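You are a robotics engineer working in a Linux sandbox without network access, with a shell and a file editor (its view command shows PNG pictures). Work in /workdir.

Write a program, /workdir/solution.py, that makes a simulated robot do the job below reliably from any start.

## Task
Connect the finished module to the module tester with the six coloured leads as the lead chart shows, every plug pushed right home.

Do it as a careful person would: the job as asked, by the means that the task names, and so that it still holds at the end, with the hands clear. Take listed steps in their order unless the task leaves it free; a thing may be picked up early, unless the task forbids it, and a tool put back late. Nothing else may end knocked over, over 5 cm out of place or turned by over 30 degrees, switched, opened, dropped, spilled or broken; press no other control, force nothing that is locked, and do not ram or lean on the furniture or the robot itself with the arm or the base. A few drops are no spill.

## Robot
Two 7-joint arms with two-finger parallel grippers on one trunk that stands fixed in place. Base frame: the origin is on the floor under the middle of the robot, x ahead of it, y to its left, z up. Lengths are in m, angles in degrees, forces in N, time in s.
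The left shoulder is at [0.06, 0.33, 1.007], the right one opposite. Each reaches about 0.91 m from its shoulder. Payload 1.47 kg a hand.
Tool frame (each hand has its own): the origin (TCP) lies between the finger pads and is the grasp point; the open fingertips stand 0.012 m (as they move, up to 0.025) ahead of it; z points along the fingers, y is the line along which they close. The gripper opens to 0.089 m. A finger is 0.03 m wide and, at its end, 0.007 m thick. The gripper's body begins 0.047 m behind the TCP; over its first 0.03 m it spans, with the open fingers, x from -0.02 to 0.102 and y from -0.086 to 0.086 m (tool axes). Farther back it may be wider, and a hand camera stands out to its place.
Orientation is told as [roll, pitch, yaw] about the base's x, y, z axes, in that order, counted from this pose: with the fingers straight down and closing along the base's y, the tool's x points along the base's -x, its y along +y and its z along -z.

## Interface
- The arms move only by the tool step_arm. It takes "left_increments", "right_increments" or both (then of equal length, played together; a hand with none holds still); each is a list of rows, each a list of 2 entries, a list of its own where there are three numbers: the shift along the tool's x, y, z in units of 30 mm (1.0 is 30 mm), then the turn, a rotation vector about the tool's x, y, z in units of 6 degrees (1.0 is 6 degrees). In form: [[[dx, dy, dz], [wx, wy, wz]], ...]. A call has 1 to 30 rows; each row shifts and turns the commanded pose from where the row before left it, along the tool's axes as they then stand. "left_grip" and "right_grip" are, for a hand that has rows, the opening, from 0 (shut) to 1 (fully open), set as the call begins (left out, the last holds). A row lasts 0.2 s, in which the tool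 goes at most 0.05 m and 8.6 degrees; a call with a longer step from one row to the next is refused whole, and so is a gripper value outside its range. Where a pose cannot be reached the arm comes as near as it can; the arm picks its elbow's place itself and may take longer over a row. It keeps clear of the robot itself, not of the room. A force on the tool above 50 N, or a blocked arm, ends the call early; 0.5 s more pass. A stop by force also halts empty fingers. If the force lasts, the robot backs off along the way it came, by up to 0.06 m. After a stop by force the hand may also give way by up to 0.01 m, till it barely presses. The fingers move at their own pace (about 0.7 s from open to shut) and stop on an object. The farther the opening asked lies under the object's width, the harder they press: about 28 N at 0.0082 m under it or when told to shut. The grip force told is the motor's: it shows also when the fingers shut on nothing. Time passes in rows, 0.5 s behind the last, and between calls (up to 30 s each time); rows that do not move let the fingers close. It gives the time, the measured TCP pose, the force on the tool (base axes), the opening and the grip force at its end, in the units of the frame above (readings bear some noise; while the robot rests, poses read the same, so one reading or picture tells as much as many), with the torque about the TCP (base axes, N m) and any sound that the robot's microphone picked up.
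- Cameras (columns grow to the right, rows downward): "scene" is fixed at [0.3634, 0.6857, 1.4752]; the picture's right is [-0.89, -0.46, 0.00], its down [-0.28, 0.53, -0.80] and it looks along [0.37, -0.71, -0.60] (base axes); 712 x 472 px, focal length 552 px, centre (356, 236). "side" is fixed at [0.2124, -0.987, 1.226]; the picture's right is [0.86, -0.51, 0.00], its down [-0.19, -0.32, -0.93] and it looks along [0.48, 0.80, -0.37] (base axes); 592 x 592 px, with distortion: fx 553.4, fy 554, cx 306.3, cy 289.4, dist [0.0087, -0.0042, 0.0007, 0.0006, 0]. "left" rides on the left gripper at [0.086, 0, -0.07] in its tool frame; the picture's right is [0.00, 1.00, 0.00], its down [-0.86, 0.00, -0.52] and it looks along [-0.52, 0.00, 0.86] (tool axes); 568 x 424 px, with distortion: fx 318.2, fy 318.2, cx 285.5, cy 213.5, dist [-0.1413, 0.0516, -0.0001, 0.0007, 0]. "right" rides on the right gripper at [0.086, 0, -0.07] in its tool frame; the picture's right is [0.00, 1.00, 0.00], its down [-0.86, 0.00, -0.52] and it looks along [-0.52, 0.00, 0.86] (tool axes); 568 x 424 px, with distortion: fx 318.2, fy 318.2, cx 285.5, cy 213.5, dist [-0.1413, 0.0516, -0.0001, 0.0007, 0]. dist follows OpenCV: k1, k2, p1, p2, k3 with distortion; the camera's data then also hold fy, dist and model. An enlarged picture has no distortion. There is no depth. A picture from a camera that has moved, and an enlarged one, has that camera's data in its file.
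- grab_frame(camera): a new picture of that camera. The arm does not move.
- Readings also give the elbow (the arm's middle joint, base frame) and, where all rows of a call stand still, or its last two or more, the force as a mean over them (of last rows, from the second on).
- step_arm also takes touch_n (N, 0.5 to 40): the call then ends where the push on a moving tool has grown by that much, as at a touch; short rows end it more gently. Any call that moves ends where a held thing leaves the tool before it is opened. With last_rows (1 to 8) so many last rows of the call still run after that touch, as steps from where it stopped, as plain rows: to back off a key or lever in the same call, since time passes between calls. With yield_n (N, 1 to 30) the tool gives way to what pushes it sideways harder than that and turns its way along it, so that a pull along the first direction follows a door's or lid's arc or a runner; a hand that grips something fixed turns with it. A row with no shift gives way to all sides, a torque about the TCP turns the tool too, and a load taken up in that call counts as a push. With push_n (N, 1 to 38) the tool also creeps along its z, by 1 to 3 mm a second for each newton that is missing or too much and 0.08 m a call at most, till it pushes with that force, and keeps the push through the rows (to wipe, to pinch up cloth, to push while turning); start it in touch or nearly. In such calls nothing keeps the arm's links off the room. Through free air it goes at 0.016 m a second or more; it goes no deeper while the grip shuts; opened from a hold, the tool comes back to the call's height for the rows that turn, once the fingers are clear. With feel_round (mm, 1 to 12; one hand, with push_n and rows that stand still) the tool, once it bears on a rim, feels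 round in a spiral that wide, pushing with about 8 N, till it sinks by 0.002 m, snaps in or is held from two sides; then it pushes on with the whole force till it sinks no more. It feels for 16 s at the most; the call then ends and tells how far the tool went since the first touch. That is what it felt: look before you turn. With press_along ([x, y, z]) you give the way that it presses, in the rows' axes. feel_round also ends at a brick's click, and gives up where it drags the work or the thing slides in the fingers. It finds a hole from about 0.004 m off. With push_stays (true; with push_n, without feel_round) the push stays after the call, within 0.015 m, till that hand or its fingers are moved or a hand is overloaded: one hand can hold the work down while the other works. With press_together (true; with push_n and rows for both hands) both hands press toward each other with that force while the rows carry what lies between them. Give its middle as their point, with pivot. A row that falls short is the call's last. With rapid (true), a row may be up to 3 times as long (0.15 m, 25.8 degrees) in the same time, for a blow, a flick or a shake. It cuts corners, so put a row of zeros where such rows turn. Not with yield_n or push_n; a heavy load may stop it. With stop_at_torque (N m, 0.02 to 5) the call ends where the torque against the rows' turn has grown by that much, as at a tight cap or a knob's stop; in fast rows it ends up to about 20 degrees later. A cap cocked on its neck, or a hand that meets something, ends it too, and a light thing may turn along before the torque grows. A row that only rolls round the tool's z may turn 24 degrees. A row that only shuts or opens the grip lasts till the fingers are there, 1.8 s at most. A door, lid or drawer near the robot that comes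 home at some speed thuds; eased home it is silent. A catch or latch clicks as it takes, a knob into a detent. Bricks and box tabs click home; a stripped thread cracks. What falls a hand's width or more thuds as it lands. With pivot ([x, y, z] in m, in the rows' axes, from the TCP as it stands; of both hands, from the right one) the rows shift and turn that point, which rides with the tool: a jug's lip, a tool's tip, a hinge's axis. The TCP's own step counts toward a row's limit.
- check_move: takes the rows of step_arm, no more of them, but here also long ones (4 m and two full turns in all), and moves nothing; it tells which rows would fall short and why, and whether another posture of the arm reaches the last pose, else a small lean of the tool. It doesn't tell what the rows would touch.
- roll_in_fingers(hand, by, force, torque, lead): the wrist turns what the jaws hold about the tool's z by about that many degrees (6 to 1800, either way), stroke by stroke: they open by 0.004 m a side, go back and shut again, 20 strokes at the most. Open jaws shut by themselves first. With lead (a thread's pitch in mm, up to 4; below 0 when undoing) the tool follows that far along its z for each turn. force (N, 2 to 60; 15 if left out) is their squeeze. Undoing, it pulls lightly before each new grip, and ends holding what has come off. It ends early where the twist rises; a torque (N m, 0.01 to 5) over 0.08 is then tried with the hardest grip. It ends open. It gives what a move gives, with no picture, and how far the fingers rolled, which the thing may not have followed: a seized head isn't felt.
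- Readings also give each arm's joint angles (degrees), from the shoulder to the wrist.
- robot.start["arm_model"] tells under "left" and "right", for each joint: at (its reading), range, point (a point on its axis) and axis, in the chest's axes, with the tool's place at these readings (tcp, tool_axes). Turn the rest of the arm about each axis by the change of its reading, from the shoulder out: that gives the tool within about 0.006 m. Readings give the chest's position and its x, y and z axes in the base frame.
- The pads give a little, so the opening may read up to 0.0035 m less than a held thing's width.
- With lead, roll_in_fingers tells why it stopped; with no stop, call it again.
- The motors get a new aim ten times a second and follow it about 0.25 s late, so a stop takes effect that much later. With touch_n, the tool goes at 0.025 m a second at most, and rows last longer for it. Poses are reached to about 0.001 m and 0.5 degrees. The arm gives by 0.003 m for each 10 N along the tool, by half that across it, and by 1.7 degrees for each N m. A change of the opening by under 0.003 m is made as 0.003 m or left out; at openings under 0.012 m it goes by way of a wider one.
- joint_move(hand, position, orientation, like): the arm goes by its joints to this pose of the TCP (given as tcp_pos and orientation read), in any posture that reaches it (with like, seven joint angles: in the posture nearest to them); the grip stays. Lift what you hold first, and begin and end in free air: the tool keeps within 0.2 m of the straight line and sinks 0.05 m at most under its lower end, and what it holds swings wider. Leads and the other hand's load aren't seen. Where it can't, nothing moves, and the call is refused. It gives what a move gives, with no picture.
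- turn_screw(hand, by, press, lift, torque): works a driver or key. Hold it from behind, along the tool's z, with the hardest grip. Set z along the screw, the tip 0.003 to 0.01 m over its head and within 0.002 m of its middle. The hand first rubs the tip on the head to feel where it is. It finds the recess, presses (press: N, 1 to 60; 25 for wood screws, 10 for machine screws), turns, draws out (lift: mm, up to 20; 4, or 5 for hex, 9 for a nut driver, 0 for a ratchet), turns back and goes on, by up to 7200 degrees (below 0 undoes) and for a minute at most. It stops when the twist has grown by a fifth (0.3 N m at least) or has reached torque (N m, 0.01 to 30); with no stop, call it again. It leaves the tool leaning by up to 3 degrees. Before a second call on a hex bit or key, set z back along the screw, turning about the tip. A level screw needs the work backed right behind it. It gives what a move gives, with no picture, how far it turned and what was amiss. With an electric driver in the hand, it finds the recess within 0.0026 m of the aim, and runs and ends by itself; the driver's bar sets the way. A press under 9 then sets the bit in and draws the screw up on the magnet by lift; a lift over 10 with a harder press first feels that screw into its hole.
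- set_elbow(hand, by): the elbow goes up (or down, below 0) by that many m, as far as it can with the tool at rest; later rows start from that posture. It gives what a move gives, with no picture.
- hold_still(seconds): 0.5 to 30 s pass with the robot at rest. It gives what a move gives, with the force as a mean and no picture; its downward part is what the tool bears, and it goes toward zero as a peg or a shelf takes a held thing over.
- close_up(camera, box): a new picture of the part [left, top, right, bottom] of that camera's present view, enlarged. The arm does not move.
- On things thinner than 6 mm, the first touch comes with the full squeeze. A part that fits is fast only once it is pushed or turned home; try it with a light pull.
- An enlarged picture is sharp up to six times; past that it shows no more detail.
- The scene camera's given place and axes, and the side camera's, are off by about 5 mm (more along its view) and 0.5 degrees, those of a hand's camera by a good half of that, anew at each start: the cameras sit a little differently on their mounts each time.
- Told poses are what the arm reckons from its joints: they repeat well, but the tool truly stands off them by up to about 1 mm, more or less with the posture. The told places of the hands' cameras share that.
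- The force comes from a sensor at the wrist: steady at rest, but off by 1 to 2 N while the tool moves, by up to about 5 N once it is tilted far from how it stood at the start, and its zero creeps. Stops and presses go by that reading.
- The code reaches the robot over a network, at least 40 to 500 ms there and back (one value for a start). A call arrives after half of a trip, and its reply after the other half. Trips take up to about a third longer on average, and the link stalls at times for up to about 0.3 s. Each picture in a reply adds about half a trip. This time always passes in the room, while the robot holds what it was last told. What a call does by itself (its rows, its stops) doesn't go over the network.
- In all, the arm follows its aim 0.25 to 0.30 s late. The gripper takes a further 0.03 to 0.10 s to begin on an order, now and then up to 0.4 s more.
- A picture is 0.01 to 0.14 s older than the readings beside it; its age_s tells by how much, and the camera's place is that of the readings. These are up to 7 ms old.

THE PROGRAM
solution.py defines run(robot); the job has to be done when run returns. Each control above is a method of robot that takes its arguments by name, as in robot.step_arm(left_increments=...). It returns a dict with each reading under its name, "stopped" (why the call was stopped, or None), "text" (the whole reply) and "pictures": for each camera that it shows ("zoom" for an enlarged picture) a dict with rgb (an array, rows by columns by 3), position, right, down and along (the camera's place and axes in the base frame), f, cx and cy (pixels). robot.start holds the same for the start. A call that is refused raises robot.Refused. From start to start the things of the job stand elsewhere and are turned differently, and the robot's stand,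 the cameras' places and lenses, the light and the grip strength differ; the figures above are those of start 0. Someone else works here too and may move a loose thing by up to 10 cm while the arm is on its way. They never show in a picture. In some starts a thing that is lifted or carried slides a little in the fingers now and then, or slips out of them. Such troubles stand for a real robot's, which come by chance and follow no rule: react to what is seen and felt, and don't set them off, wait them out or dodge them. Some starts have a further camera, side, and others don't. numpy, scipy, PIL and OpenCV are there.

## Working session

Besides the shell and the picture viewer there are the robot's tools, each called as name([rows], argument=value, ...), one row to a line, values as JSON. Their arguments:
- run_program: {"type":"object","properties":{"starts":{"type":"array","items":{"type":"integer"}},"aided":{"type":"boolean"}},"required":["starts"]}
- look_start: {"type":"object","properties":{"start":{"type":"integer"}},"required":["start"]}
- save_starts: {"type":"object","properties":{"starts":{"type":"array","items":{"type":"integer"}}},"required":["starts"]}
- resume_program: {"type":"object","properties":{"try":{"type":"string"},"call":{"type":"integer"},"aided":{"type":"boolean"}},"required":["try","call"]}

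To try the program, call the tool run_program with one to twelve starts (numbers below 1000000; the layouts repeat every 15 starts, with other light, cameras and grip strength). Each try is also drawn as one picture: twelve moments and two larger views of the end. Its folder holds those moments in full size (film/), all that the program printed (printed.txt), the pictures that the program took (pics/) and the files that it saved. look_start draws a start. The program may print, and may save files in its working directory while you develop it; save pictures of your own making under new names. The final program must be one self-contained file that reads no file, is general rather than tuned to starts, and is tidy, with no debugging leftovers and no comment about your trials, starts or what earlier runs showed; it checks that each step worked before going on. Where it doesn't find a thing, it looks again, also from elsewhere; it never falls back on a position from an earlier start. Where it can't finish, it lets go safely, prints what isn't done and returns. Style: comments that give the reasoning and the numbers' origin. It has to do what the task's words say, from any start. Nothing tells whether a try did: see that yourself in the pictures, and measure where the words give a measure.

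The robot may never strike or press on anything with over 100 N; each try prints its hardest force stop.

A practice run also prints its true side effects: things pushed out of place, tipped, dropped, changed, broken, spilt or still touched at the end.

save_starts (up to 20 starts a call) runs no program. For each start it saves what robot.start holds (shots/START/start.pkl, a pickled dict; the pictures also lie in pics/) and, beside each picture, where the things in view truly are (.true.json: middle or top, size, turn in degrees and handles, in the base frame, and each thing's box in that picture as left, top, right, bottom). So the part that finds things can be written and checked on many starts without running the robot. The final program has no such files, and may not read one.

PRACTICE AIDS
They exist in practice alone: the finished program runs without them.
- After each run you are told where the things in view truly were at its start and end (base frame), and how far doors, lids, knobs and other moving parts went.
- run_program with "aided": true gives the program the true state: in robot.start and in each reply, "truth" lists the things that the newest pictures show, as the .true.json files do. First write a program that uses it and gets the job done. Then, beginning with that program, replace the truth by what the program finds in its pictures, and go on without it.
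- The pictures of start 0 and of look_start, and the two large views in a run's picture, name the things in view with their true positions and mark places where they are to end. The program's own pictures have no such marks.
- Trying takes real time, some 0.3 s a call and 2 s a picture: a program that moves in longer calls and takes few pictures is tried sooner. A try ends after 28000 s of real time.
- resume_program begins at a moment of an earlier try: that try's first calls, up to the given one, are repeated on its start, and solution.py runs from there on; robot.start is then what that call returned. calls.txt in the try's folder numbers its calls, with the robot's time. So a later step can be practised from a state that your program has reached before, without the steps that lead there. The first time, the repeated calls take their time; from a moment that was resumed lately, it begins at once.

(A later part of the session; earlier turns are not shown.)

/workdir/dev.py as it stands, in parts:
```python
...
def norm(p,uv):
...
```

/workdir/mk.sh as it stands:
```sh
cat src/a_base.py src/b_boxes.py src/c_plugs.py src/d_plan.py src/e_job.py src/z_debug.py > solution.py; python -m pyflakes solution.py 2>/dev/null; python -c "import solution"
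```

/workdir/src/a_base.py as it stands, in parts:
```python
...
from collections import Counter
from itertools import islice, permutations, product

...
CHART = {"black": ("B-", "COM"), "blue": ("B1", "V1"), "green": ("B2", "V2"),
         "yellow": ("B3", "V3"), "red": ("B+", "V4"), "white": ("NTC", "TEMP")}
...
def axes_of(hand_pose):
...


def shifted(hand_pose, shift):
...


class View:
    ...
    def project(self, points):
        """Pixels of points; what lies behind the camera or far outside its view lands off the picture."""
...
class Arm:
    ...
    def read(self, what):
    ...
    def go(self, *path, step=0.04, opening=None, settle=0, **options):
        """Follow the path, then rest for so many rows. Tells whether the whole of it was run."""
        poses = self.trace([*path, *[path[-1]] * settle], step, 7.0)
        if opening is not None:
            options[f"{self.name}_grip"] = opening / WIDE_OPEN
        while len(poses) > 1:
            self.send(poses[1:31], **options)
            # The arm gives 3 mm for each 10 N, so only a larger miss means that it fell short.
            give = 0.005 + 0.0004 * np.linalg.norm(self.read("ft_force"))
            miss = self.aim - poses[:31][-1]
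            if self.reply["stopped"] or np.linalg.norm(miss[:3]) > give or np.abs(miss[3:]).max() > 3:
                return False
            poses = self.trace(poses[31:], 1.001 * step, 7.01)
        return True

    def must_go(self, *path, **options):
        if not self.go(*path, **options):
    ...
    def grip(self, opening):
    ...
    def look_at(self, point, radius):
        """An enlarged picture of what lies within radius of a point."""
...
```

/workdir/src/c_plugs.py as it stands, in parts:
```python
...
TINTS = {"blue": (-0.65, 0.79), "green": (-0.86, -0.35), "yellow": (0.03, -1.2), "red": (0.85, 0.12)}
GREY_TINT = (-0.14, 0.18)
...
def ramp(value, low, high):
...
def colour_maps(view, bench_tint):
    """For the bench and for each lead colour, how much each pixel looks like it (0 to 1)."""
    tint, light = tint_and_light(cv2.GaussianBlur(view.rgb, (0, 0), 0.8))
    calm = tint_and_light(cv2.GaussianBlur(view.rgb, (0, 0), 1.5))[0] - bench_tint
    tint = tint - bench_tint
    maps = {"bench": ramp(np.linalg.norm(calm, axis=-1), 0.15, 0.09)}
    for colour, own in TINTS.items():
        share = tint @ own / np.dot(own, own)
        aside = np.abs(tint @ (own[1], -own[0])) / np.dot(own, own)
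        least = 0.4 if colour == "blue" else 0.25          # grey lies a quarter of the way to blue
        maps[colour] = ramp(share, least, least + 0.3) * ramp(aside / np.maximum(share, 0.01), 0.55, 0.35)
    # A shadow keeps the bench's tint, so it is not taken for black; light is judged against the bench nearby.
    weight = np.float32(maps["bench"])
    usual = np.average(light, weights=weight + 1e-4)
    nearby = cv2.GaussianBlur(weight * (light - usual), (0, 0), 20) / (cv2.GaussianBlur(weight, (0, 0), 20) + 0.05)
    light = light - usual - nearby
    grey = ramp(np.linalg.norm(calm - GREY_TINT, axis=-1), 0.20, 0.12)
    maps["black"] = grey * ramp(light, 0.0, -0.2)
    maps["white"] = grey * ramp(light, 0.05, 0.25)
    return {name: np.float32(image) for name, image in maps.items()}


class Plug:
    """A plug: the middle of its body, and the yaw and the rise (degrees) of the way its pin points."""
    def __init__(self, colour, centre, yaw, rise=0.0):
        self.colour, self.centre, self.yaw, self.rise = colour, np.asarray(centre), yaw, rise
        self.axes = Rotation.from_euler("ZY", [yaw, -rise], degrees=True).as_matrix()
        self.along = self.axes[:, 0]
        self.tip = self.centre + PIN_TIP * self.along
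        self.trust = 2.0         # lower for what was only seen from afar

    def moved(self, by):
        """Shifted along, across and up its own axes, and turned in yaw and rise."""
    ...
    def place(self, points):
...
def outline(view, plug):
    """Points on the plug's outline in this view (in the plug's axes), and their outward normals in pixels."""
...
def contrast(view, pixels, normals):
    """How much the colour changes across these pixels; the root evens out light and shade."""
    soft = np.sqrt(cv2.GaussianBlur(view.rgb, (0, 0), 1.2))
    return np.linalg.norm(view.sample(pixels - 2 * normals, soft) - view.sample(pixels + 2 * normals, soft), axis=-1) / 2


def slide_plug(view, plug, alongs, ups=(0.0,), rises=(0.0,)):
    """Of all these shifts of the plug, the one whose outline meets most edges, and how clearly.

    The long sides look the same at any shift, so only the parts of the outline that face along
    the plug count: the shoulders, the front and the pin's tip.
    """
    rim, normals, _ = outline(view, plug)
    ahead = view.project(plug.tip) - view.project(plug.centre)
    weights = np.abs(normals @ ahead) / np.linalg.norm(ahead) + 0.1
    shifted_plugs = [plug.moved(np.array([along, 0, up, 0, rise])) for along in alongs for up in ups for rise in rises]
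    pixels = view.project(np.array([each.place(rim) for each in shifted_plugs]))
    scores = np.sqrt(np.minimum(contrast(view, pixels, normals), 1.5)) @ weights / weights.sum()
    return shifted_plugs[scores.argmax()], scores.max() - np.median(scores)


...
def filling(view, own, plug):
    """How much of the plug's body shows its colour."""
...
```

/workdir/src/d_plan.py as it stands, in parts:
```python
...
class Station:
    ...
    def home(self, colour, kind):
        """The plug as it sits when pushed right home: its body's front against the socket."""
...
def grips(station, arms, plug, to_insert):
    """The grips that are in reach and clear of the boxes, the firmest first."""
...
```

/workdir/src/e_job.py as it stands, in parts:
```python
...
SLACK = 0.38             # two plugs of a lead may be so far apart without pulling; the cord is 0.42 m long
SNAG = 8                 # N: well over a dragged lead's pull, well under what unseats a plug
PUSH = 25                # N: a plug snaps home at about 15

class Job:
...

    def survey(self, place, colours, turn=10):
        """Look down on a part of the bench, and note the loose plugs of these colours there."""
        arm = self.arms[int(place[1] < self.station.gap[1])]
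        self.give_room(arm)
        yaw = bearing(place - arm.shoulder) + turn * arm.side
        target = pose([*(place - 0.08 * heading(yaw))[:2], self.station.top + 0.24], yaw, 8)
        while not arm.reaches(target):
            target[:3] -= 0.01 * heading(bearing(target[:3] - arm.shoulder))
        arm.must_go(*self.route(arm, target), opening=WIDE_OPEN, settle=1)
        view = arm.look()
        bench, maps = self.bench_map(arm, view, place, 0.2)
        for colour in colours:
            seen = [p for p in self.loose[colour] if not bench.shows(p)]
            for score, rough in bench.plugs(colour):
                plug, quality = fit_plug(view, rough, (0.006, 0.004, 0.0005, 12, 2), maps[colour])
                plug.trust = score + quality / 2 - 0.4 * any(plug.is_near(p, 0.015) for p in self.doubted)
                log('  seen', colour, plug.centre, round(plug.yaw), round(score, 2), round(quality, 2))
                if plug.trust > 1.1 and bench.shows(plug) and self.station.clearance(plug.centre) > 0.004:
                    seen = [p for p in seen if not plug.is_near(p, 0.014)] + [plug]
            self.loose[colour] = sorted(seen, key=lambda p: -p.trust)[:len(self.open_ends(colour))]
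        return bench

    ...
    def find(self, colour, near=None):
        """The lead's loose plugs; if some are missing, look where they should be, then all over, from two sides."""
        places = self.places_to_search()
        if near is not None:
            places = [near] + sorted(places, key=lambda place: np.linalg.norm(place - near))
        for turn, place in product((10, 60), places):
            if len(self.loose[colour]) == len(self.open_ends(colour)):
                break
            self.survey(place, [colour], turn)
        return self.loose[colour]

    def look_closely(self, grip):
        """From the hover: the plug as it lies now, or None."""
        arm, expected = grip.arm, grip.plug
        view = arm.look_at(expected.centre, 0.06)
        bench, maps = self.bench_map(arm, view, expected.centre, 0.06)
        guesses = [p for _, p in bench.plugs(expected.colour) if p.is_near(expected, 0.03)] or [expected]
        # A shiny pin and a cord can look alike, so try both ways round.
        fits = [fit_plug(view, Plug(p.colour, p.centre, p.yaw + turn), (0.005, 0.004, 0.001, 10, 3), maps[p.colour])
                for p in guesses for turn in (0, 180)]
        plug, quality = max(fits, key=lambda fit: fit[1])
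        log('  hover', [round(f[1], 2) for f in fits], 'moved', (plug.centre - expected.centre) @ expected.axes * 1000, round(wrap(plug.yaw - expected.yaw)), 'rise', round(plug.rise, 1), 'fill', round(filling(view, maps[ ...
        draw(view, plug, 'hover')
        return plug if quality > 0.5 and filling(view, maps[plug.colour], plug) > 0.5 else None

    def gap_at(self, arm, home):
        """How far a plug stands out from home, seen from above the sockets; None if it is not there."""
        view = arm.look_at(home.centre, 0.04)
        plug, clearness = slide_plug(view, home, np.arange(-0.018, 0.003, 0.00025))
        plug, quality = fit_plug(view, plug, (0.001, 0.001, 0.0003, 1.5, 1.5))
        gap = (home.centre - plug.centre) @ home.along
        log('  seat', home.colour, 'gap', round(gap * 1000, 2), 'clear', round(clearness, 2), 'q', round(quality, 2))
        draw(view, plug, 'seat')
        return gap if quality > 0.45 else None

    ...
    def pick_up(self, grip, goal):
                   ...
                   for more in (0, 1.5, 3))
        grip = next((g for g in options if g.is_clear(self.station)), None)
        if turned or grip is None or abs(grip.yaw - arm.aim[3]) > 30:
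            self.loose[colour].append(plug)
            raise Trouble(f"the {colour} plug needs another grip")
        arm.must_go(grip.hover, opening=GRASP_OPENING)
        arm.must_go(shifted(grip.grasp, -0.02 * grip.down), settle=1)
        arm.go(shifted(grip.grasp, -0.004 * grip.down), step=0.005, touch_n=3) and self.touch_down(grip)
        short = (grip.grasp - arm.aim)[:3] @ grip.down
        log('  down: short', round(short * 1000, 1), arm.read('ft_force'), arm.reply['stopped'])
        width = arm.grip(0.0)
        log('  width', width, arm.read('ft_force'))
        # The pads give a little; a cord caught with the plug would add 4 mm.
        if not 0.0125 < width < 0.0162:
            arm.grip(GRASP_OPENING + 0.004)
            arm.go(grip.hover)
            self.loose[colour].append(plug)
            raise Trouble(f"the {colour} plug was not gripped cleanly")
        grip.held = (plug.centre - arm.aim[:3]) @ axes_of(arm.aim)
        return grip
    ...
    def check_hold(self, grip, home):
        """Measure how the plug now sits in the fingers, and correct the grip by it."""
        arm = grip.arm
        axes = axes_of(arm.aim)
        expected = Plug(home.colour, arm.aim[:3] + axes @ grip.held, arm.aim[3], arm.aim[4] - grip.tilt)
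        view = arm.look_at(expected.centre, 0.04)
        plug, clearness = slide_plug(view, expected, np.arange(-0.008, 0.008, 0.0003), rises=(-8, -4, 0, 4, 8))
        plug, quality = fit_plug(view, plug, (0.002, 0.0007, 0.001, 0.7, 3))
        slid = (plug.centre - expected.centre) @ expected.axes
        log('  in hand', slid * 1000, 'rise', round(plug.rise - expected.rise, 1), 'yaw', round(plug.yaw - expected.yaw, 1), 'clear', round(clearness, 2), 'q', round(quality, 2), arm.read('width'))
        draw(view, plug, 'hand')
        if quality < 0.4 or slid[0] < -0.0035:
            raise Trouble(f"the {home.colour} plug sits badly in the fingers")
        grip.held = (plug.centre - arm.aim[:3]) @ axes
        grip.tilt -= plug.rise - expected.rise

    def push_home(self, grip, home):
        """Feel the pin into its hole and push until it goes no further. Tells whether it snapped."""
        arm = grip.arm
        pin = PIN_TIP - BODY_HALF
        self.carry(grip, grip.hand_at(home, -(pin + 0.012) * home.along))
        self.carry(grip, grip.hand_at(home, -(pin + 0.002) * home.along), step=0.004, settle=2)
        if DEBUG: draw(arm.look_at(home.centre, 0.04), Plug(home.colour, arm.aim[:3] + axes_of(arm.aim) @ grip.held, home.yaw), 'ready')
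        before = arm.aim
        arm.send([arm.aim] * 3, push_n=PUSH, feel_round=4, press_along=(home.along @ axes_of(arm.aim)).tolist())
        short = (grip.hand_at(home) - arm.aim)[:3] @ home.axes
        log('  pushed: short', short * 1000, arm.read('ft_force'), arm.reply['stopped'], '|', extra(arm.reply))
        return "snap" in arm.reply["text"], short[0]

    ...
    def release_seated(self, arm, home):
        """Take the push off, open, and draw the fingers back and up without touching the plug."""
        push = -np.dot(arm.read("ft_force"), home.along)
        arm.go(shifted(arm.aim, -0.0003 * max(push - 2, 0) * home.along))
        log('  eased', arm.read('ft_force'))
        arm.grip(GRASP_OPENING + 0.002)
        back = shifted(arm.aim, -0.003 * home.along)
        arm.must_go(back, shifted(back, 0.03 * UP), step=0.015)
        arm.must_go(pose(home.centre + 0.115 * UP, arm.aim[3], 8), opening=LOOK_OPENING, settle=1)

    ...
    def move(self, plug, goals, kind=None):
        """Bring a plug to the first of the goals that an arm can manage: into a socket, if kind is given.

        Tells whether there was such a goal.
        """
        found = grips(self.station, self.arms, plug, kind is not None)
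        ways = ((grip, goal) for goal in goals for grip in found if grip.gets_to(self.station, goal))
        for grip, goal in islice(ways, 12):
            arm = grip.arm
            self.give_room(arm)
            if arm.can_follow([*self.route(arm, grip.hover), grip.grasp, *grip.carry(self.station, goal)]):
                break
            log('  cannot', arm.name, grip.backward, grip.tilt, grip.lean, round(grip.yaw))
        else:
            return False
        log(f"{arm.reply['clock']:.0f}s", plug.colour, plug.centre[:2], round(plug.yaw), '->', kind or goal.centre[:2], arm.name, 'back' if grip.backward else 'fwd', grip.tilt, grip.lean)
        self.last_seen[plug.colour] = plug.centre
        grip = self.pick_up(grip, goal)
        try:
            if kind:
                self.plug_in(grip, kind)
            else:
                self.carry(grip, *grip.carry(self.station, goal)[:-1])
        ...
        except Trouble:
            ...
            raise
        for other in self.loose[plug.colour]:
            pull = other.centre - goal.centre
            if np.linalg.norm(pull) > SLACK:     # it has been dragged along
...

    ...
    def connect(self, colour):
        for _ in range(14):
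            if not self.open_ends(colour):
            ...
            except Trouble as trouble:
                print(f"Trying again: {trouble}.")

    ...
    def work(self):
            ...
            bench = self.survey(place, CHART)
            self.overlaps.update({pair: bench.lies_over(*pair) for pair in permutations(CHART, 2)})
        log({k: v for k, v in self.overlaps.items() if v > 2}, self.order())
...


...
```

View /workdir/v/m.png

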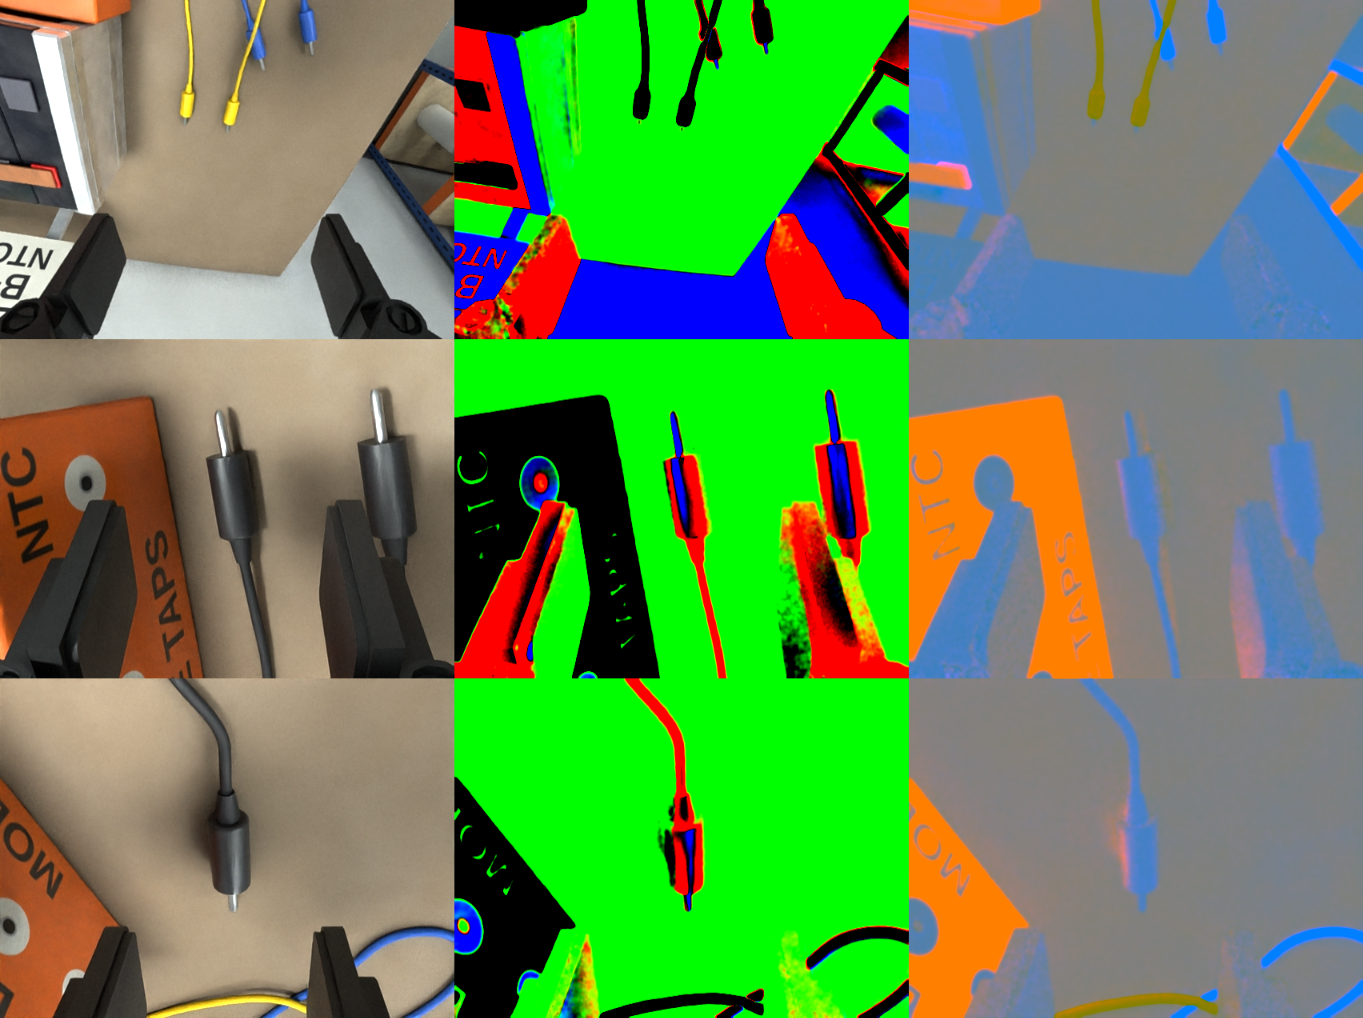

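```bash
cd /workdir; python - <<'E'
s=open('src/c_plugs.py').read()
old=s[s.index('    weight = np.float32(maps["bench"])'):s.index('    return {name: np.float32(image)')]
s=s.replace(old,'''    weight = np.float32(maps["bench"]) + 1e-3
    size = (int(view.focal[0] / 5),) * 2                   # about 50 mm of the bench, enlarged or not
    lit, share = (cv2.blur(cv2.blur(image, size), size) for image in (weight * light, weight))
    light = light - lit / share
    grey = ramp(np.linalg.norm(calm - GREY_TINT, axis=-1), 0.20, 0.12)
    maps["black"] = grey * ramp(light, 0.1, -0.1)
    maps["white"] = grey * ramp(light, 0.1, 0.3)
''')
s=s.replace('''    """How much the colour changes across these pixels; the root evens out light and shade."""
    soft = np.sqrt(cv2.GaussianBlur(view.rgb, (0, 0), 1.2))
''','''    """How much the colour changes across these pixels.

    The root evens out light and shade; hue counts threefold, since shadows have edges but no hue.
    """
    soft = np.sqrt(cv2.GaussianBlur(view.rgb, (0, 0), 1.2))
    soft += 2 * (soft - soft.mean(-1, keepdims=True))
''')
s=s.replace('''        self.trust = 2.0         # lower for what was only seen from afar
''','''        self.trust = 1.6         # what a plug that is clearly seen gets
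        self.fresh = True        # nothing has been moved since it was seen
''')
s=s.replace('''    scores = np.sqrt(np.minimum(contrast(view, pixels, normals), 1.5)) @ weights / weights.sum()
''','''    scores = np.sqrt(np.minimum(contrast(view, pixels, normals), 1.5)) @ weights / weights.sum()
    scores -= 0.008 * np.array([abs(each.rise - plug.rise) for each in shifted_plugs])      # in doubt, not turned
''')
s=s.replace("def slide_plug(view, plug, alongs, ups=(0.0,), rises=(0.0,)):","def slide_plug(view, plug, alongs, rises=(0.0,)):")
s=s.replace("[plug.moved(np.array([along, 0, up, 0, rise])) for along in alongs for up in ups for rise in rises]","[plug.moved(np.array([along, 0, 0, 0, rise])) for along in alongs for rise in rises]")
open('src/c_plugs.py','w').write(s)

s=open('src/e_job.py').read()
s=s.replace('''    def survey(self, place, colours, turn=10):
        """Look down on a part of the bench, and note the loose plugs of these colours there."""
        arm = self.arms[int(place[1] < self.station.gap[1])]
''','''    def survey(self, place, colours, turn=0):
        """Look down on a part of the bench, and note the loose plugs of these colours there."""
        # The arm on that side does it, but near the middle one that is already out will do.
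        arm = min(self.arms, key=lambda arm: abs(place[1] - arm.shoulder[1]) + 0.25 * arm.parked)
''')
s=s.replace("product((10, 60), places)","product((0, 50), places)")
s=s.replace("key=lambda p: -p.trust)[:len","key=lambda p: -p.trust - 0.3 * p.fresh)[:len")
s=s.replace("filling(view, maps[plug.colour], plug) > 0.5 else None","filling(view, maps[plug.colour], plug) > 0.35 else None")
s=s.replace("[round(f[1], 2) for f in fits]","np.array([f[1] for f in fits])")
s=s.replace('''        found = grips(self.station, self.arms, plug, kind is not None)
''','''        if not plug.fresh:
            self.loose[plug.colour].remove(plug)
            self.last_seen[plug.colour] = plug.centre
            return True
        found = grips(self.station, self.arms, plug, kind is not None)
''')
old=s[s.index("        for other in self.loose[plug.colour]:\n            pull"):s.index("        return True\n\n    # ------------------------------------------------------------ what to do next")]
s=s.replace(old,'''        finally:
            # Cords are springy and brush each other, so any plug may have shifted.
            for other in chain(*self.loose.values()):
                other.fresh = False
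        for other in self.loose[plug.colour]:
            pull = other.centre - goal.centre
            if np.linalg.norm(pull) > SLACK:     # it has been dragged along
                other.centre, other.trust = goal.centre + pull * SLACK / np.linalg.norm(pull), 1.2
''')
s=s.replace("for _ in range(14):","for _ in range(24):")
s=s.replace("permutations(CHART, 2)","permutations(TINTS, 2)")
s=s.replace("PUSH = 25 ","PUSH = 21 ")
s=s.replace('''        push = -np.dot(arm.read("ft_force"), home.along)
        arm.go(shifted(arm.aim, -0.0003 * max(push - 2, 0) * home.along))
        log('  eased', arm.read('ft_force'))
''','')
s=s.replace("Take the push off, open, and draw","Open, and draw")
s=s.replace('''        return "snap" in arm.reply["text"], short[0]''','''        if DEBUG: draw(arm.look_at(home.centre, 0.04), Plug(home.colour, arm.aim[:3] + axes_of(arm.aim) @ grip.held, home.yaw), 'pushed')
        return "snap" in arm.reply["text"], short[0]''')
s=s.replace("arm.read('ft_force'), arm.reply['stopped'], '|', extra(arm.reply))","extra(arm.reply))")
s=s.replace(", arm.read('ft_force'), arm.reply['stopped'])",", bool(arm.reply['stopped']))")
s=s.replace("        log('  down: short', round(short * 1000, 1), bool(arm.reply['stopped']))\n","").replace("        short = (grip.grasp - arm.aim)[:3] @ grip.down\n","")
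s=s.replace("log('  width', width, arm.read('ft_force'))","log('  width', width)")
s=s.replace("draw(view, plug, 'hand')","draw(view, plug, 'hand', expected)").replace("draw(view, plug, 'seat')","draw(view, plug, 'seat', home)").replace("draw(view, plug, 'hover')","draw(view, plug, 'hover', expected, self.bench_tint[arm])")
s=s.replace('''log(f"{arm.reply['clock']:.0f}s",''','''log(f"@{max(a.reply['clock'] for a in self.arms):.0f}s",''')
s=s.replace('''                print(f"Trying again: {trouble}.")''','''                print(f"Trying again: {trouble}."[:150]); log('  TROUBLE', trouble)''')
open('src/e_job.py','w').write(s)
s=open('src/a_base.py').read().replace('import islice,','import chain, islice,'); open('src/a_base.py','w').write(s)
E
cat > src/z_debug.py <<'E'


DEBUG = True
LEADS = 6
import os, time, re, pickle
np.set_printoptions(precision=3, suppress=True, linewidth=200)
_n = [0]
def log(*a):
    with open('log.txt', 'a') as f: print(*a, file=f)
def extra(reply):
    t = reply['text']; m = re.search(r'first touch: (\[.*?\])', t); h = re.search(r'heard: (.*)', t); s = reply['stopped'] or ''
    return f"went {m and m.group(1)} heard {h and h.group(1)} " + ('' if 'it sank and bears' in s else s)
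def draw(view, plug, name, expected=None, tint=None):
    im = view.rgb.astype('u1').copy(); _n[0] += 1
    if expected is not None:
        pickle.dump(({**view.__dict__, 'rgb': im.copy()}, expected.__dict__, tint), open(f'd{_n[0]:03d}_{name}_{plug.colour}.pkl', 'wb'))
    for u in view.project(plug.place(outline(view, plug)[0])):
        cv2.circle(im, tuple(int(round(c)) for c in u), 1, (255, 0, 255), -1)
    cv2.putText(im, str(_n[0]), (5, 30), 0, 1, (255, 255, 0), 2)
    cv2.imwrite(f'd{_n[0]:03d}_{name}_{plug.colour}.jpg', im[..., ::-1])
    log(f'  [d{_n[0]}]')
E
cat > lg.py <<'E'
import sys,re
# usage: lg.py dir [full|from to]
t=open(sys.argv[1]+'/log.txt').read(); mode=sys.argv[2] if len(sys.argv)>2 else 'brief'
for blk in t.split('\n@'):
    L=blk.split('\n')
    if mode=='brief': keep=[L[0]]+[l.strip()[:110] for l in L[1:] if re.match(r'  (TROUBLE|cannot|FINAL|NOTE)',l)]+re.findall(r'\[d\d+\]',blk)[:1]
    else:
        try: tt=float(L[0].split('s')[0])
        except: tt=0
        if len(sys.argv)>3 and not float(sys.argv[2])<=tt<=float(sys.argv[3]): continue
        keep=[l.strip()[:170] for l in L if mode!='full' or not l.startswith('  seen')]
    if not keep[0].startswith('  seen'): print(re.sub(r' +',' ',' | '.join(keep)))
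E
sh mk.sh
```

```text
(no output)
```

run_program(starts=[1,2,4])

```text
start 1: the program ran to its end; ended at 887 s after 428 calls; force stops 0; side effects: none; picture: runs/009_start1/film.png
truly, at the start (base frame, m): black test lead middle [0.544, 0.189, 0.743]; black test plug middle [0.628, 0.092, 0.747], turned -151.0 degrees; black test plug middle [0.579, 0.066, 0.747], turned -151.0 degrees; blue test lead middle [0.639, 0.469, 0.743]; blue test plug middle [0.768, 0.469, 0.747], turned -103.0 degrees; blue test plug middle [0.755, 0.415, 0.747], turned -103.0 degrees; green test lead middle [0.712, -0.387, 0.743]; green test plug middle [0.827, -0.331, 0.747], turned -77.0 degrees; green test plug middle [0.84, -0.385, 0.747], turned -78.0 degrees; yellow test lead middle [0.683, 0.317, 0.743]; yellow test plug middle [0.805, 0.357, 0.747], turned -85.0 degrees; yellow test plug middle [0.81, 0.301, 0.747], turned -85.0 degrees; red test lead middle [0.635, -0.47, 0.743]; red test plug middle [0.752, -0.42, 0.747], turned -81.0 degrees; red test plug middle [0.763, -0.468, 0.747], turned -77.0 degrees; white test lead middle [0.575, -0.212, 0.743]
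truly, at the end (base frame, m): black test lead middle [0.593, 0.044, 0.763]; black test plug middle [0.695, 0.2, 0.785], turned -87.0 degrees; black test plug middle [0.671, -0.111, 0.785], turned -93.0 degrees; blue test lead middle [0.559, 0.084, 0.76]; blue test plug middle [0.697, 0.162, 0.785], turned -88.0 degrees; blue test plug middle [0.637, -0.052, 0.751], turned -126.0 degrees; green test lead middle [0.57, -0.056, 0.754]; green test plug middle [0.669, 0.102, 0.748], turned -56.0 degrees; green test plug middle [0.667, -0.187, 0.785], turned -93.0 degrees; yellow test lead middle [0.592, -0.064, 0.767]; yellow test plug middle [0.7, 0.086, 0.785], turned -88.0 degrees; yellow test plug middle [0.665, -0.225, 0.785], turned -93.0 degrees; red test lead middle [0.588, -0.104, 0.768]; red test plug middle [0.695, 0.047, 0.785], turned -87.0 degrees; red test plug middle [0.663, -0.263, 0.785], turned -93.0 degrees; white test lead middle [0.564, -0.018, 0.755]
Trying again: the green plug needs another grip.
Trying again: the red plug sits badly in the fingers.
Trying again: the blue plug needs another grip.
Trying again: no plug of the blue lead can be taken.
Trying again: no plug of the blue lead can be taken.
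Trying again: no plug of the blue lead can be taken.
Trying again: no plug of the blue lead can be taken.
Trying again: no plug of the blue lead can be taken.
Trying again: no plug of the blue lead can be taken.
Trying again: no plug of the blue lead can be taken.
Trying again: no plug of the blue lead can be taken.
Trying again: no plug of the blue lead can be taken.
Trying again: no plug of the blue lead can be taken.
Trying again: no plug of the blue lead can be taken.
Trying again: no plug of the blue lead can be taken.
Trying again: no plug of the blue lead can be taken.
Trying again: no plug of the blue lead can be taken.
Trying again: no plug of the blue lead can be taken.
Trying again: no plug of the blue lead can be taken.
Trying again: no plug of the blue lead can be taken.
Trying again: no plug of the blue lead can be taken.
seated: 11 848.0

start 2: the program ran to its end; ended at 1235 s after 631 calls; force stops 0; side effects: none; picture: runs/009_start2/film.png
truly, at the start (base frame, m): black test lead middle [0.567, 0.15, 0.743]; black test plug middle [0.586, 0.023, 0.747], turned 176.0 degrees; black test plug middle [0.53, 0.027, 0.747], turned 176.0 degrees; blue test lead middle [0.766, 0.391, 0.743]; blue test plug middle [0.889, 0.356, 0.747], turned -119.0 degrees; blue test plug middle [0.862, 0.306, 0.747], turned -119.0 degrees; green test lead middle [0.679, -0.333, 0.745]; green test plug middle [0.809, -0.325, 0.747], turned -102.0 degrees; green test plug middle [0.796, -0.38, 0.747], turned -103.0 degrees; yellow test lead middle [0.661, 0.316, 0.743]; yellow test plug middle [0.79, 0.319, 0.747], turned -102.0 degrees; yellow test plug middle [0.778, 0.264, 0.747], turned -102.0 degrees; red test lead middle [0.575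, -0.378, 0.743]; red test plug middle [0.697, -0.417, 0.747], turned -120.0 degrees; red test plug middle [0.669, -0.465, 0.747], turned -120.0 degrees; white test lead middle [0.648, -0.312, 0.744]
truly, at the end (base frame, m): black test lead middle [0.574, 0.031, 0.765]; black test plug middle [0.637, 0.189, 0.785], turned -88.0 degrees; black test plug middle [0.693, -0.11, 0.785], turned -93.0 degrees; blue test lead middle [0.57, -0.005, 0.767]; blue test plug middle [0.638, 0.151, 0.785], turned -88.0 degrees; blue test plug middle [0.687, -0.148, 0.785], turned -93.0 degrees; green test lead middle [0.574, -0.037, 0.76]; green test plug middle [0.639, 0.113, 0.785], turned -87.0 degrees; green test plug middle [0.689, -0.186, 0.785], turned -93.0 degrees; yellow test lead middle [0.513, 0.073, 0.744]; yellow test plug middle [0.641, 0.075, 0.785], turned -88.0 degrees; yellow test plug middle [0.621, 0.051, 0.749], turned -79.0 degrees; red test lead middle [0.566, -0.12, 0.766]; red test plug middle [0.636, 0.036, 0.785], turned -88.0 degrees; red test plug middle [0.681, -0.262, 0.785], turned -93.0 degrees; white test lead middle [0.575, -0.094, 0.76]
Trying again: the white plug sits badly in the fingers.
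Trying again: the green plug was not gripped cleanly.
Trying again: the green plug was not gripped cleanly.
Trying again: the green plug was not gripped cleanly.
Trying again: the green plug was not gripped cleanly.
Trying again: the green plug was not gripped cleanly.
Trying again: the green plug was not gripped cleanly.
Trying again: the green plug was not gripped cleanly.
Trying again: the green plug was not gripped cleanly.
Trying again: the green plug was not gripped cleanly.
Trying again: the green plug was not gripped cleanly.
Trying again: the green plug was not gripped cleanly.
Trying again: the right arm cannot be parked: it found no way there; nothing moved.
Trying again: no plug of the yellow lead can be taken.
Trying again: no plug of the yellow lead can be taken.
Trying again: no plug of the yellow lead can be taken.
Trying again: no plug of the yellow lead can be taken.
Trying again: no plug of the yellow lead can be taken.
Trying again: no plug of the yellow lead can be taken.
Trying again: no plug of the yellow lead can be taken.
Trying again: no plug of the yellow lead can be taken.
Trying again: no plug of the yellow lead can be taken.
Trying again: no plug of the yellow lead can be taken.
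Trying again: no plug of the yellow lead can be taken.
Trying again: no plug of the yellow lead can be taken.
Trying again: no plug of the yellow lead can be taken.
Trying again: no plug of the yellow lead can be taken.
Trying again: no plug of the yellow lead can be taken.
Trying again: no plug of the yellow lead can be taken.
Trying again: no plug of the yellow lead can be taken.
Trying again: no plug of the yellow lead can be taken.
Trying again: no plug of the yellow lead can be taken.
Trying again: the red plug was not gripped cleanly.
Trying again: the red plug needs another grip.
Trying again: the red plug was not gripped cleanly.
Trying again: the red plug needs another grip.
Trying again: the red plug did not go into the tester.
seated: 11 1234.5

start 4: the program ran to its end; ended at 1234 s after 614 calls; force stops 0; side effects: none; picture: runs/009_start4/film.png
truly, at the start (base frame, m): black test lead middle [0.609, 0.154, 0.743]; black test plug middle [0.639, 0.029, 0.747], turned -179.0 degrees; black test plug middle [0.583, 0.028, 0.747], turned -179.0 degrees; blue test lead middle [0.597, 0.326, 0.743]; blue test plug middle [0.689, 0.416, 0.747], turned -58.0 degrees; blue test plug middle [0.718, 0.369, 0.747], turned -58.0 degrees; green test lead middle [0.697, -0.378, 0.743]; green test plug middle [0.819, -0.338, 0.747], turned -84.0 degrees; green test plug middle [0.824, -0.393, 0.747], turned -84.0 degrees; yellow test lead middle [0.68, 0.325, 0.747]; yellow test plug middle [0.803, 0.359, 0.747], turned -89.0 degrees; yellow test plug middle [0.804, 0.304, 0.747], turned -89.0 degrees; red test lead middle [0.723, -0.455, 0.743]; red test plug middle [0.851, -0.446, 0.747], turned -99.0 degrees; red test plug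 middle [0.842, -0.501, 0.747], turned -99.0 degrees; white test lead middle [0.604, -0.248, 0.743]
truly, at the end (base frame, m): black test lead middle [0.565, 0.059, 0.763]; black test plug middle [0.655, 0.206, 0.785], turned -88.0 degrees; black test plug middle [0.654, -0.093, 0.785], turned -99.0 degrees; blue test lead middle [0.554, 0.026, 0.766]; blue test plug middle [0.655, 0.168, 0.785], turned -88.0 degrees; blue test plug middle [0.645, -0.129, 0.784], turned -101.0 degrees; green test lead middle [0.557, -0.019, 0.765]; green test plug middle [0.657, 0.13, 0.785], turned -88.0 degrees; green test plug middle [0.645, -0.169, 0.785], turned -99.0 degrees; yellow test lead middle [0.549, -0.052, 0.763]; yellow test plug middle [0.653, 0.092, 0.785], turned -88.0 degrees; yellow test plug middle [0.639, -0.206, 0.785], turned -100.0 degrees; red test lead middle [0.513, -0.137, 0.75]; red test plug middle [0.592, 0.009, 0.751], turned -51.0 degrees; red test plug middle [0.634, -0.244, 0.785], turned -99.0 degrees; white test lead middle [0.539, -0.024, 0.755]
Trying again: the black plug needs another grip.
Trying again: the black plug needs another grip.
Trying again: the green plug needs another grip.
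Trying again: the green plug needs another grip.
Trying again: the green plug did not go into the module.
Trying again: the blue plug did not go into the tester.
Trying again: the blue plug sits badly in the fingers.
Trying again: the blue plug did not go into the tester.
Trying again: the red plug did not go into the tester.
Trying again: the red plug did not go into the tester.
Trying again: the red plug did not go into the tester.
Trying again: the right arm did not get there (out of reach).
Trying again: the right arm did not get there (out of reach).
Trying again: the right arm did not get there (out of reach).
Trying again: the right arm did not get there (out of reach).
Trying again: the right arm did not get there (out of reach).
Trying again: the right arm did not get there (out of reach).
Trying again: the right arm did not get there (out of reach).
Trying again: the right arm did not get there (out of reach).
Trying again: the right arm did not get there (out of reach).
Trying again: the right arm did not get there (out of reach).
Trying again: the right arm did not get there (out of reach).
Trying again: the right arm did not get there (out of reach).
Trying again: the right arm did not get there (out of reach).
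Trying again: the right arm did not get there (out of reach).
Trying again: the right arm did not get there (out of reach).
Trying again: the right arm did not get there (out of reach).
seated: 11 819.1
```

```bash
cd /workdir; for s in 1 2 4; do echo == $s; python lg.py runs/009_start$s | sed -E 's/(\| TROUBLE [^|]*)(\1)+/\1.../; s/(\| cannot [^|]*)(\1)+/\1.../' | cut -c1-170 | uniq -f1 | grep -v "right fwd 10 26\|right fwd 10 -26"; done; ls runs/009_start1/film | tail -4
```

```text
== 1
75s white [ 0.54 -0.091] 93 -> module left fwd 10 0 | [d1]
118s white [ 0.63 -0.091] -12 -> tester right fwd 10 0 | [d6]
151s black [0.577 0.067] -59 -> tester right fwd 10 0 | [d11]
198s black [0.633 0.09 ] 21 -> module left fwd 10 0 | [d16]
241s green [ 0.824 -0.332] 14 -> [ 0.644 -0.031] right back -30 -16 | [d21]
306s green [ 0.653 -0.293] -45 -> [ 0.624 -0.185] right back -40 -16 | [d22]
353s green [ 0.623 -0.188] -11 -> tester right fwd 10 0 | [d23]
393s green [ 0.645 -0.032] -1 -> module left fwd 10 0 | TROUBLE the green plug needs another grip | [d28]
398s green [ 0.648 -0.032] 4 -> module left fwd 10 -7 | [d29]
449s yellow [0.808 0.302] 5 -> [ 0.644 -0.031] left fwd 10 0 | [d34]
501s yellow [0.61 0.248] 55 -> module left fwd 10 0 | [d35]
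546s yellow [ 0.649 -0.03 ] -12 -> tester right fwd 10 0 | [d40]
593s red [ 0.749 -0.421] 9 -> [ 0.644 -0.031] right fwd 10 0 | [d45]
646s red [ 0.592 -0.315] -60 -> tester right fwd 10 0 | [d46]
680s red [ 0.641 -0.014] 17 -> module right fwd 10 0 | TROUBLE the red plug sits badly in the fingers | [d51]
719s red [0.587 0.046] 56 -> module left fwd 10 0 | [d53]
751s blue [0.753 0.416] -12 -> [ 0.644 -0.031] left fwd 10 0 | [d58]
804s blue [0.571 0.264] 67 -> module left fwd 10 0 | [d59]
848s blue [ 0.635 -0.051] -30 -> tester right fwd 10 0 | TROUBLE the blue plug needs another grip | TROUBLE no plug of the blue lead can be taken ...| [d64]
== 2
89s black [0.586 0.026] -96 -> [0.594 0.188] left back -20 0 | [d1]
149s white [ 0.563 -0.222] 125 -> [ 0.6 -0.002] right back -20 0 | [d2]
192s white [ 0.612 -0.009] 43 -> module right fwd 10 0 | [d3]
226s white [ 0.682 -0.076] 55 -> [ 0.652 -0.069] right back -50 16 | [d8]
271s white [ 0.659 -0.063] 5 -> tester right fwd 16 7 | TROUBLE the white plug sits badly in the fingers | [d9]
302s white [ 0.6 -0.057] 20 -> tester right fwd 10 0 | cannot left False 16 0 -45 | [d11]
352s black [0.531 0.072] -45 -> tester right fwd 10 0 | [d16]
411s black [0.583 0.171] 66 -> module left fwd 10 0 | [d21]
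458s green [ 0.651 -0.285] -36 -> [0.599 0.036] right fwd 10 0 | TROUBLE the green plug was not gripped cleanly | [d26]
470s green [ 0.651 -0.285] -38 -> [0.599 0.036] right fwd 10 0 | TROUBLE the green plug was not gripped cleanly | [d27]
480s green [ 0.651 -0.285] -39 -> [0.599 0.036] right fwd 10 0 | TROUBLE the green plug was not gripped cleanly | [d28]
489s green [ 0.651 -0.285] -40 -> [0.599 0.036] right fwd 10 0 | TROUBLE the green plug was not gripped cleanly | [d29]
498s green [ 0.651 -0.286] -40 -> [0.599 0.036] right fwd 10 0 | TROUBLE the green plug was not gripped cleanly | [d30]
507s green [ 0.652 -0.286] -40 -> [0.599 0.036] right fwd 10 0 | TROUBLE the green plug was not gripped cleanly | [d31]
516s green [ 0.651 -0.286] -39 -> [0.599 0.036] right fwd 10 0 | TROUBLE the green plug was not gripped cleanly | [d32]
525s green [ 0.652 -0.286] -39 -> [0.599 0.036] right fwd 10 0 | TROUBLE the green plug was not gripped cleanly | [d33]
534s green [ 0.651 -0.288] -39 -> [0.599 0.036] right fwd 10 0 | TROUBLE the green plug was not gripped cleanly | [d34]
544s green [ 0.651 -0.288] -39 -> [0.599 0.036] right fwd 10 0 | TROUBLE the green plug was not gripped cleanly | [d35]
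553s green [ 0.65 -0.29] -39 -> [0.599 0.036] right fwd 10 0 | TROUBLE the green plug was not gripped cleanly | [d36]
562s green [ 0.65 -0.29] -40 -> [0.599 0.036] right fwd 10 0 | TROUBLE the right arm cannot be parked: it found no way there; nothing moved | [d37]
616s green [0.603 0.039] 19 -> module left fwd 10 0 | [d38]
660s green [ 0.58 -0.158] -43 -> tester right fwd 10 0 | [d43]
702s yellow [0.775 0.265] -11 -> [0.599 0.036] left fwd 10 -12 | [d48]
751s yellow [0.643 0.273] 35 -> module left fwd 4 -7 | TROUBLE no plug of the yellow lead can be taken ...| [d49]
827s blue [0.859 0.308] -28 -> [ 0.648 -0.145] left back -30 0 | [d54]
900s blue [ 0.645 -0.15 ] -26 -> tester right fwd 10 0 | [d55]
947s blue [0.557 0.174] 63 -> module left fwd 10 0 | [d60]
990s red [ 0.695 -0.415] -30 -> [0.599 0.036] right fwd 10 0 | [d65]
1044s red [0.601 0.031] 5 -> module left fwd 10 -7 | TROUBLE the red plug was not gripped cleanly | [d66]
1056s red [0.602 0.029] 9 -> [0.593 0.226] left back -50 7 | TROUBLE the red plug needs another grip | [d67]
1066s red [0.602 0.026] 11 -> [0.579 0.035] left back -30 12 | TROUBLE the red plug was not gripped cleanly | [d68]
1077s red [0.601 0.026] 11 -> [0.593 0.226] left back -30 12 | TROUBLE the red plug needs another grip | [d69]
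1099s red [ 0.505 -0.234] -71 -> tester right fwd 10 0 | TROUBLE the red plug did not go into the tester | [d70]
1158s red [ 0.553 -0.275] -33 -> tester right fwd 10 0 | [d74]
1199s red [0.584 0.023] 43 -> module left fwd 10 0 | [d79]
== 4
81s black [0.638 0.031] -86 -> [0.61 0.205] left back -20 -23 | TROUBLE the black plug needs another grip | [d1]
85s black [0.638 0.035] 90 -> [0.61 0.205] left fwd 10 -20 | TROUBLE the black plug needs another grip | [d2]
89s black [0.638 0.036] -90 -> [0.61 0.205] left back -20 -23 | [d3]
140s white [ 0.56 -0.131] 97 -> module left fwd 4 0 | [d4]
186s white [ 0.626 -0.109] 0 -> tester right fwd 10 0 | [d9]
226s black [0.576 0.075] -84 -> tester right fwd 10 0 | [d14]
274s black [0.605 0.131] 92 -> module left fwd 10 -7 | [d19]
321s green [ 0.816 -0.338] 6 -> [ 0.599 -0.014] right fwd 20 16 | [d24]
377s green [ 0.594 -0.294] -51 -> tester right fwd 10 0 | [d25]
415s green [ 0.59 -0.006] 17 -> module right fwd 10 0 | TROUBLE the green plug needs another grip | [d30]
427s green [ 0.595 -0.005] 202 -> [0.612 0.129] left back -20 0 | TROUBLE the green plug needs another grip | [d31]
436s green [ 0.591 -0.008] 21 -> module right fwd 10 0 | TROUBLE the green plug did not go into the module | [d32]
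502s green [0.524 0.121] 56 -> module left fwd 10 0 | [d36]
537s yellow [0.8 0.303] 0 -> [ 0.599 -0.014] left fwd 10 0 | [d41]
586s yellow [0.648 0.249] 42 -> [0.613 0.091] left back -30 16 | [d42]
644s yellow [ 0.601 -0.001] -17 -> tester right fwd 10 0 | [d43]
693s yellow [0.61 0.081] 31 -> module left fwd 10 0 | [d48]
728s blue [0.714 0.366] 31 -> [ 0.599 -0.014] left fwd 0 0 | [d53]
776s blue [0.552 0.292] 57 -> module left fwd 10 0 | [d54]
819s blue [ 0.598 -0.015] -19 -> tester right fwd 10 0 | TROUBLE the blue plug did not go into the tester | [d59]
872s blue [ 0.562 -0.083] -58 -> tester right fwd 10 0 | TROUBLE the blue plug sits badly in the fingers | [d63]
901s blue [ 0.563 -0.105] -36 -> tester right fwd 10 0 | TROUBLE the blue plug did not go into the tester | [d65]
943s blue [ 0.566 -0.098] -56 -> tester right fwd 10 0 | [d69]
978s red [ 0.848 -0.445] -8 -> [ 0.599 -0.014] right back -30 0 | [d74]
1052s red [ 0.507 -0.266] -67 -> tester right fwd 10 0 | TROUBLE the red plug did not go into the tester | [d75]
1096s red [ 0.558 -0.242] -24 -> tester right fwd 10 0 | TROUBLE the red plug did not go into the tester | [d79]
1137s red [ 0.561 -0.239] -19 -> tester right fwd 10 0 | TROUBLE the red plug did not go into the tester | [d83]
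1177s red [ 0.561 -0.239] -17 -> tester right fwd 10 0 | TROUBLE the right arm did not get there (out of reach) ...| [d87]
08_513s.png
09_634s.png
10_834s.png
11_887s.png
```

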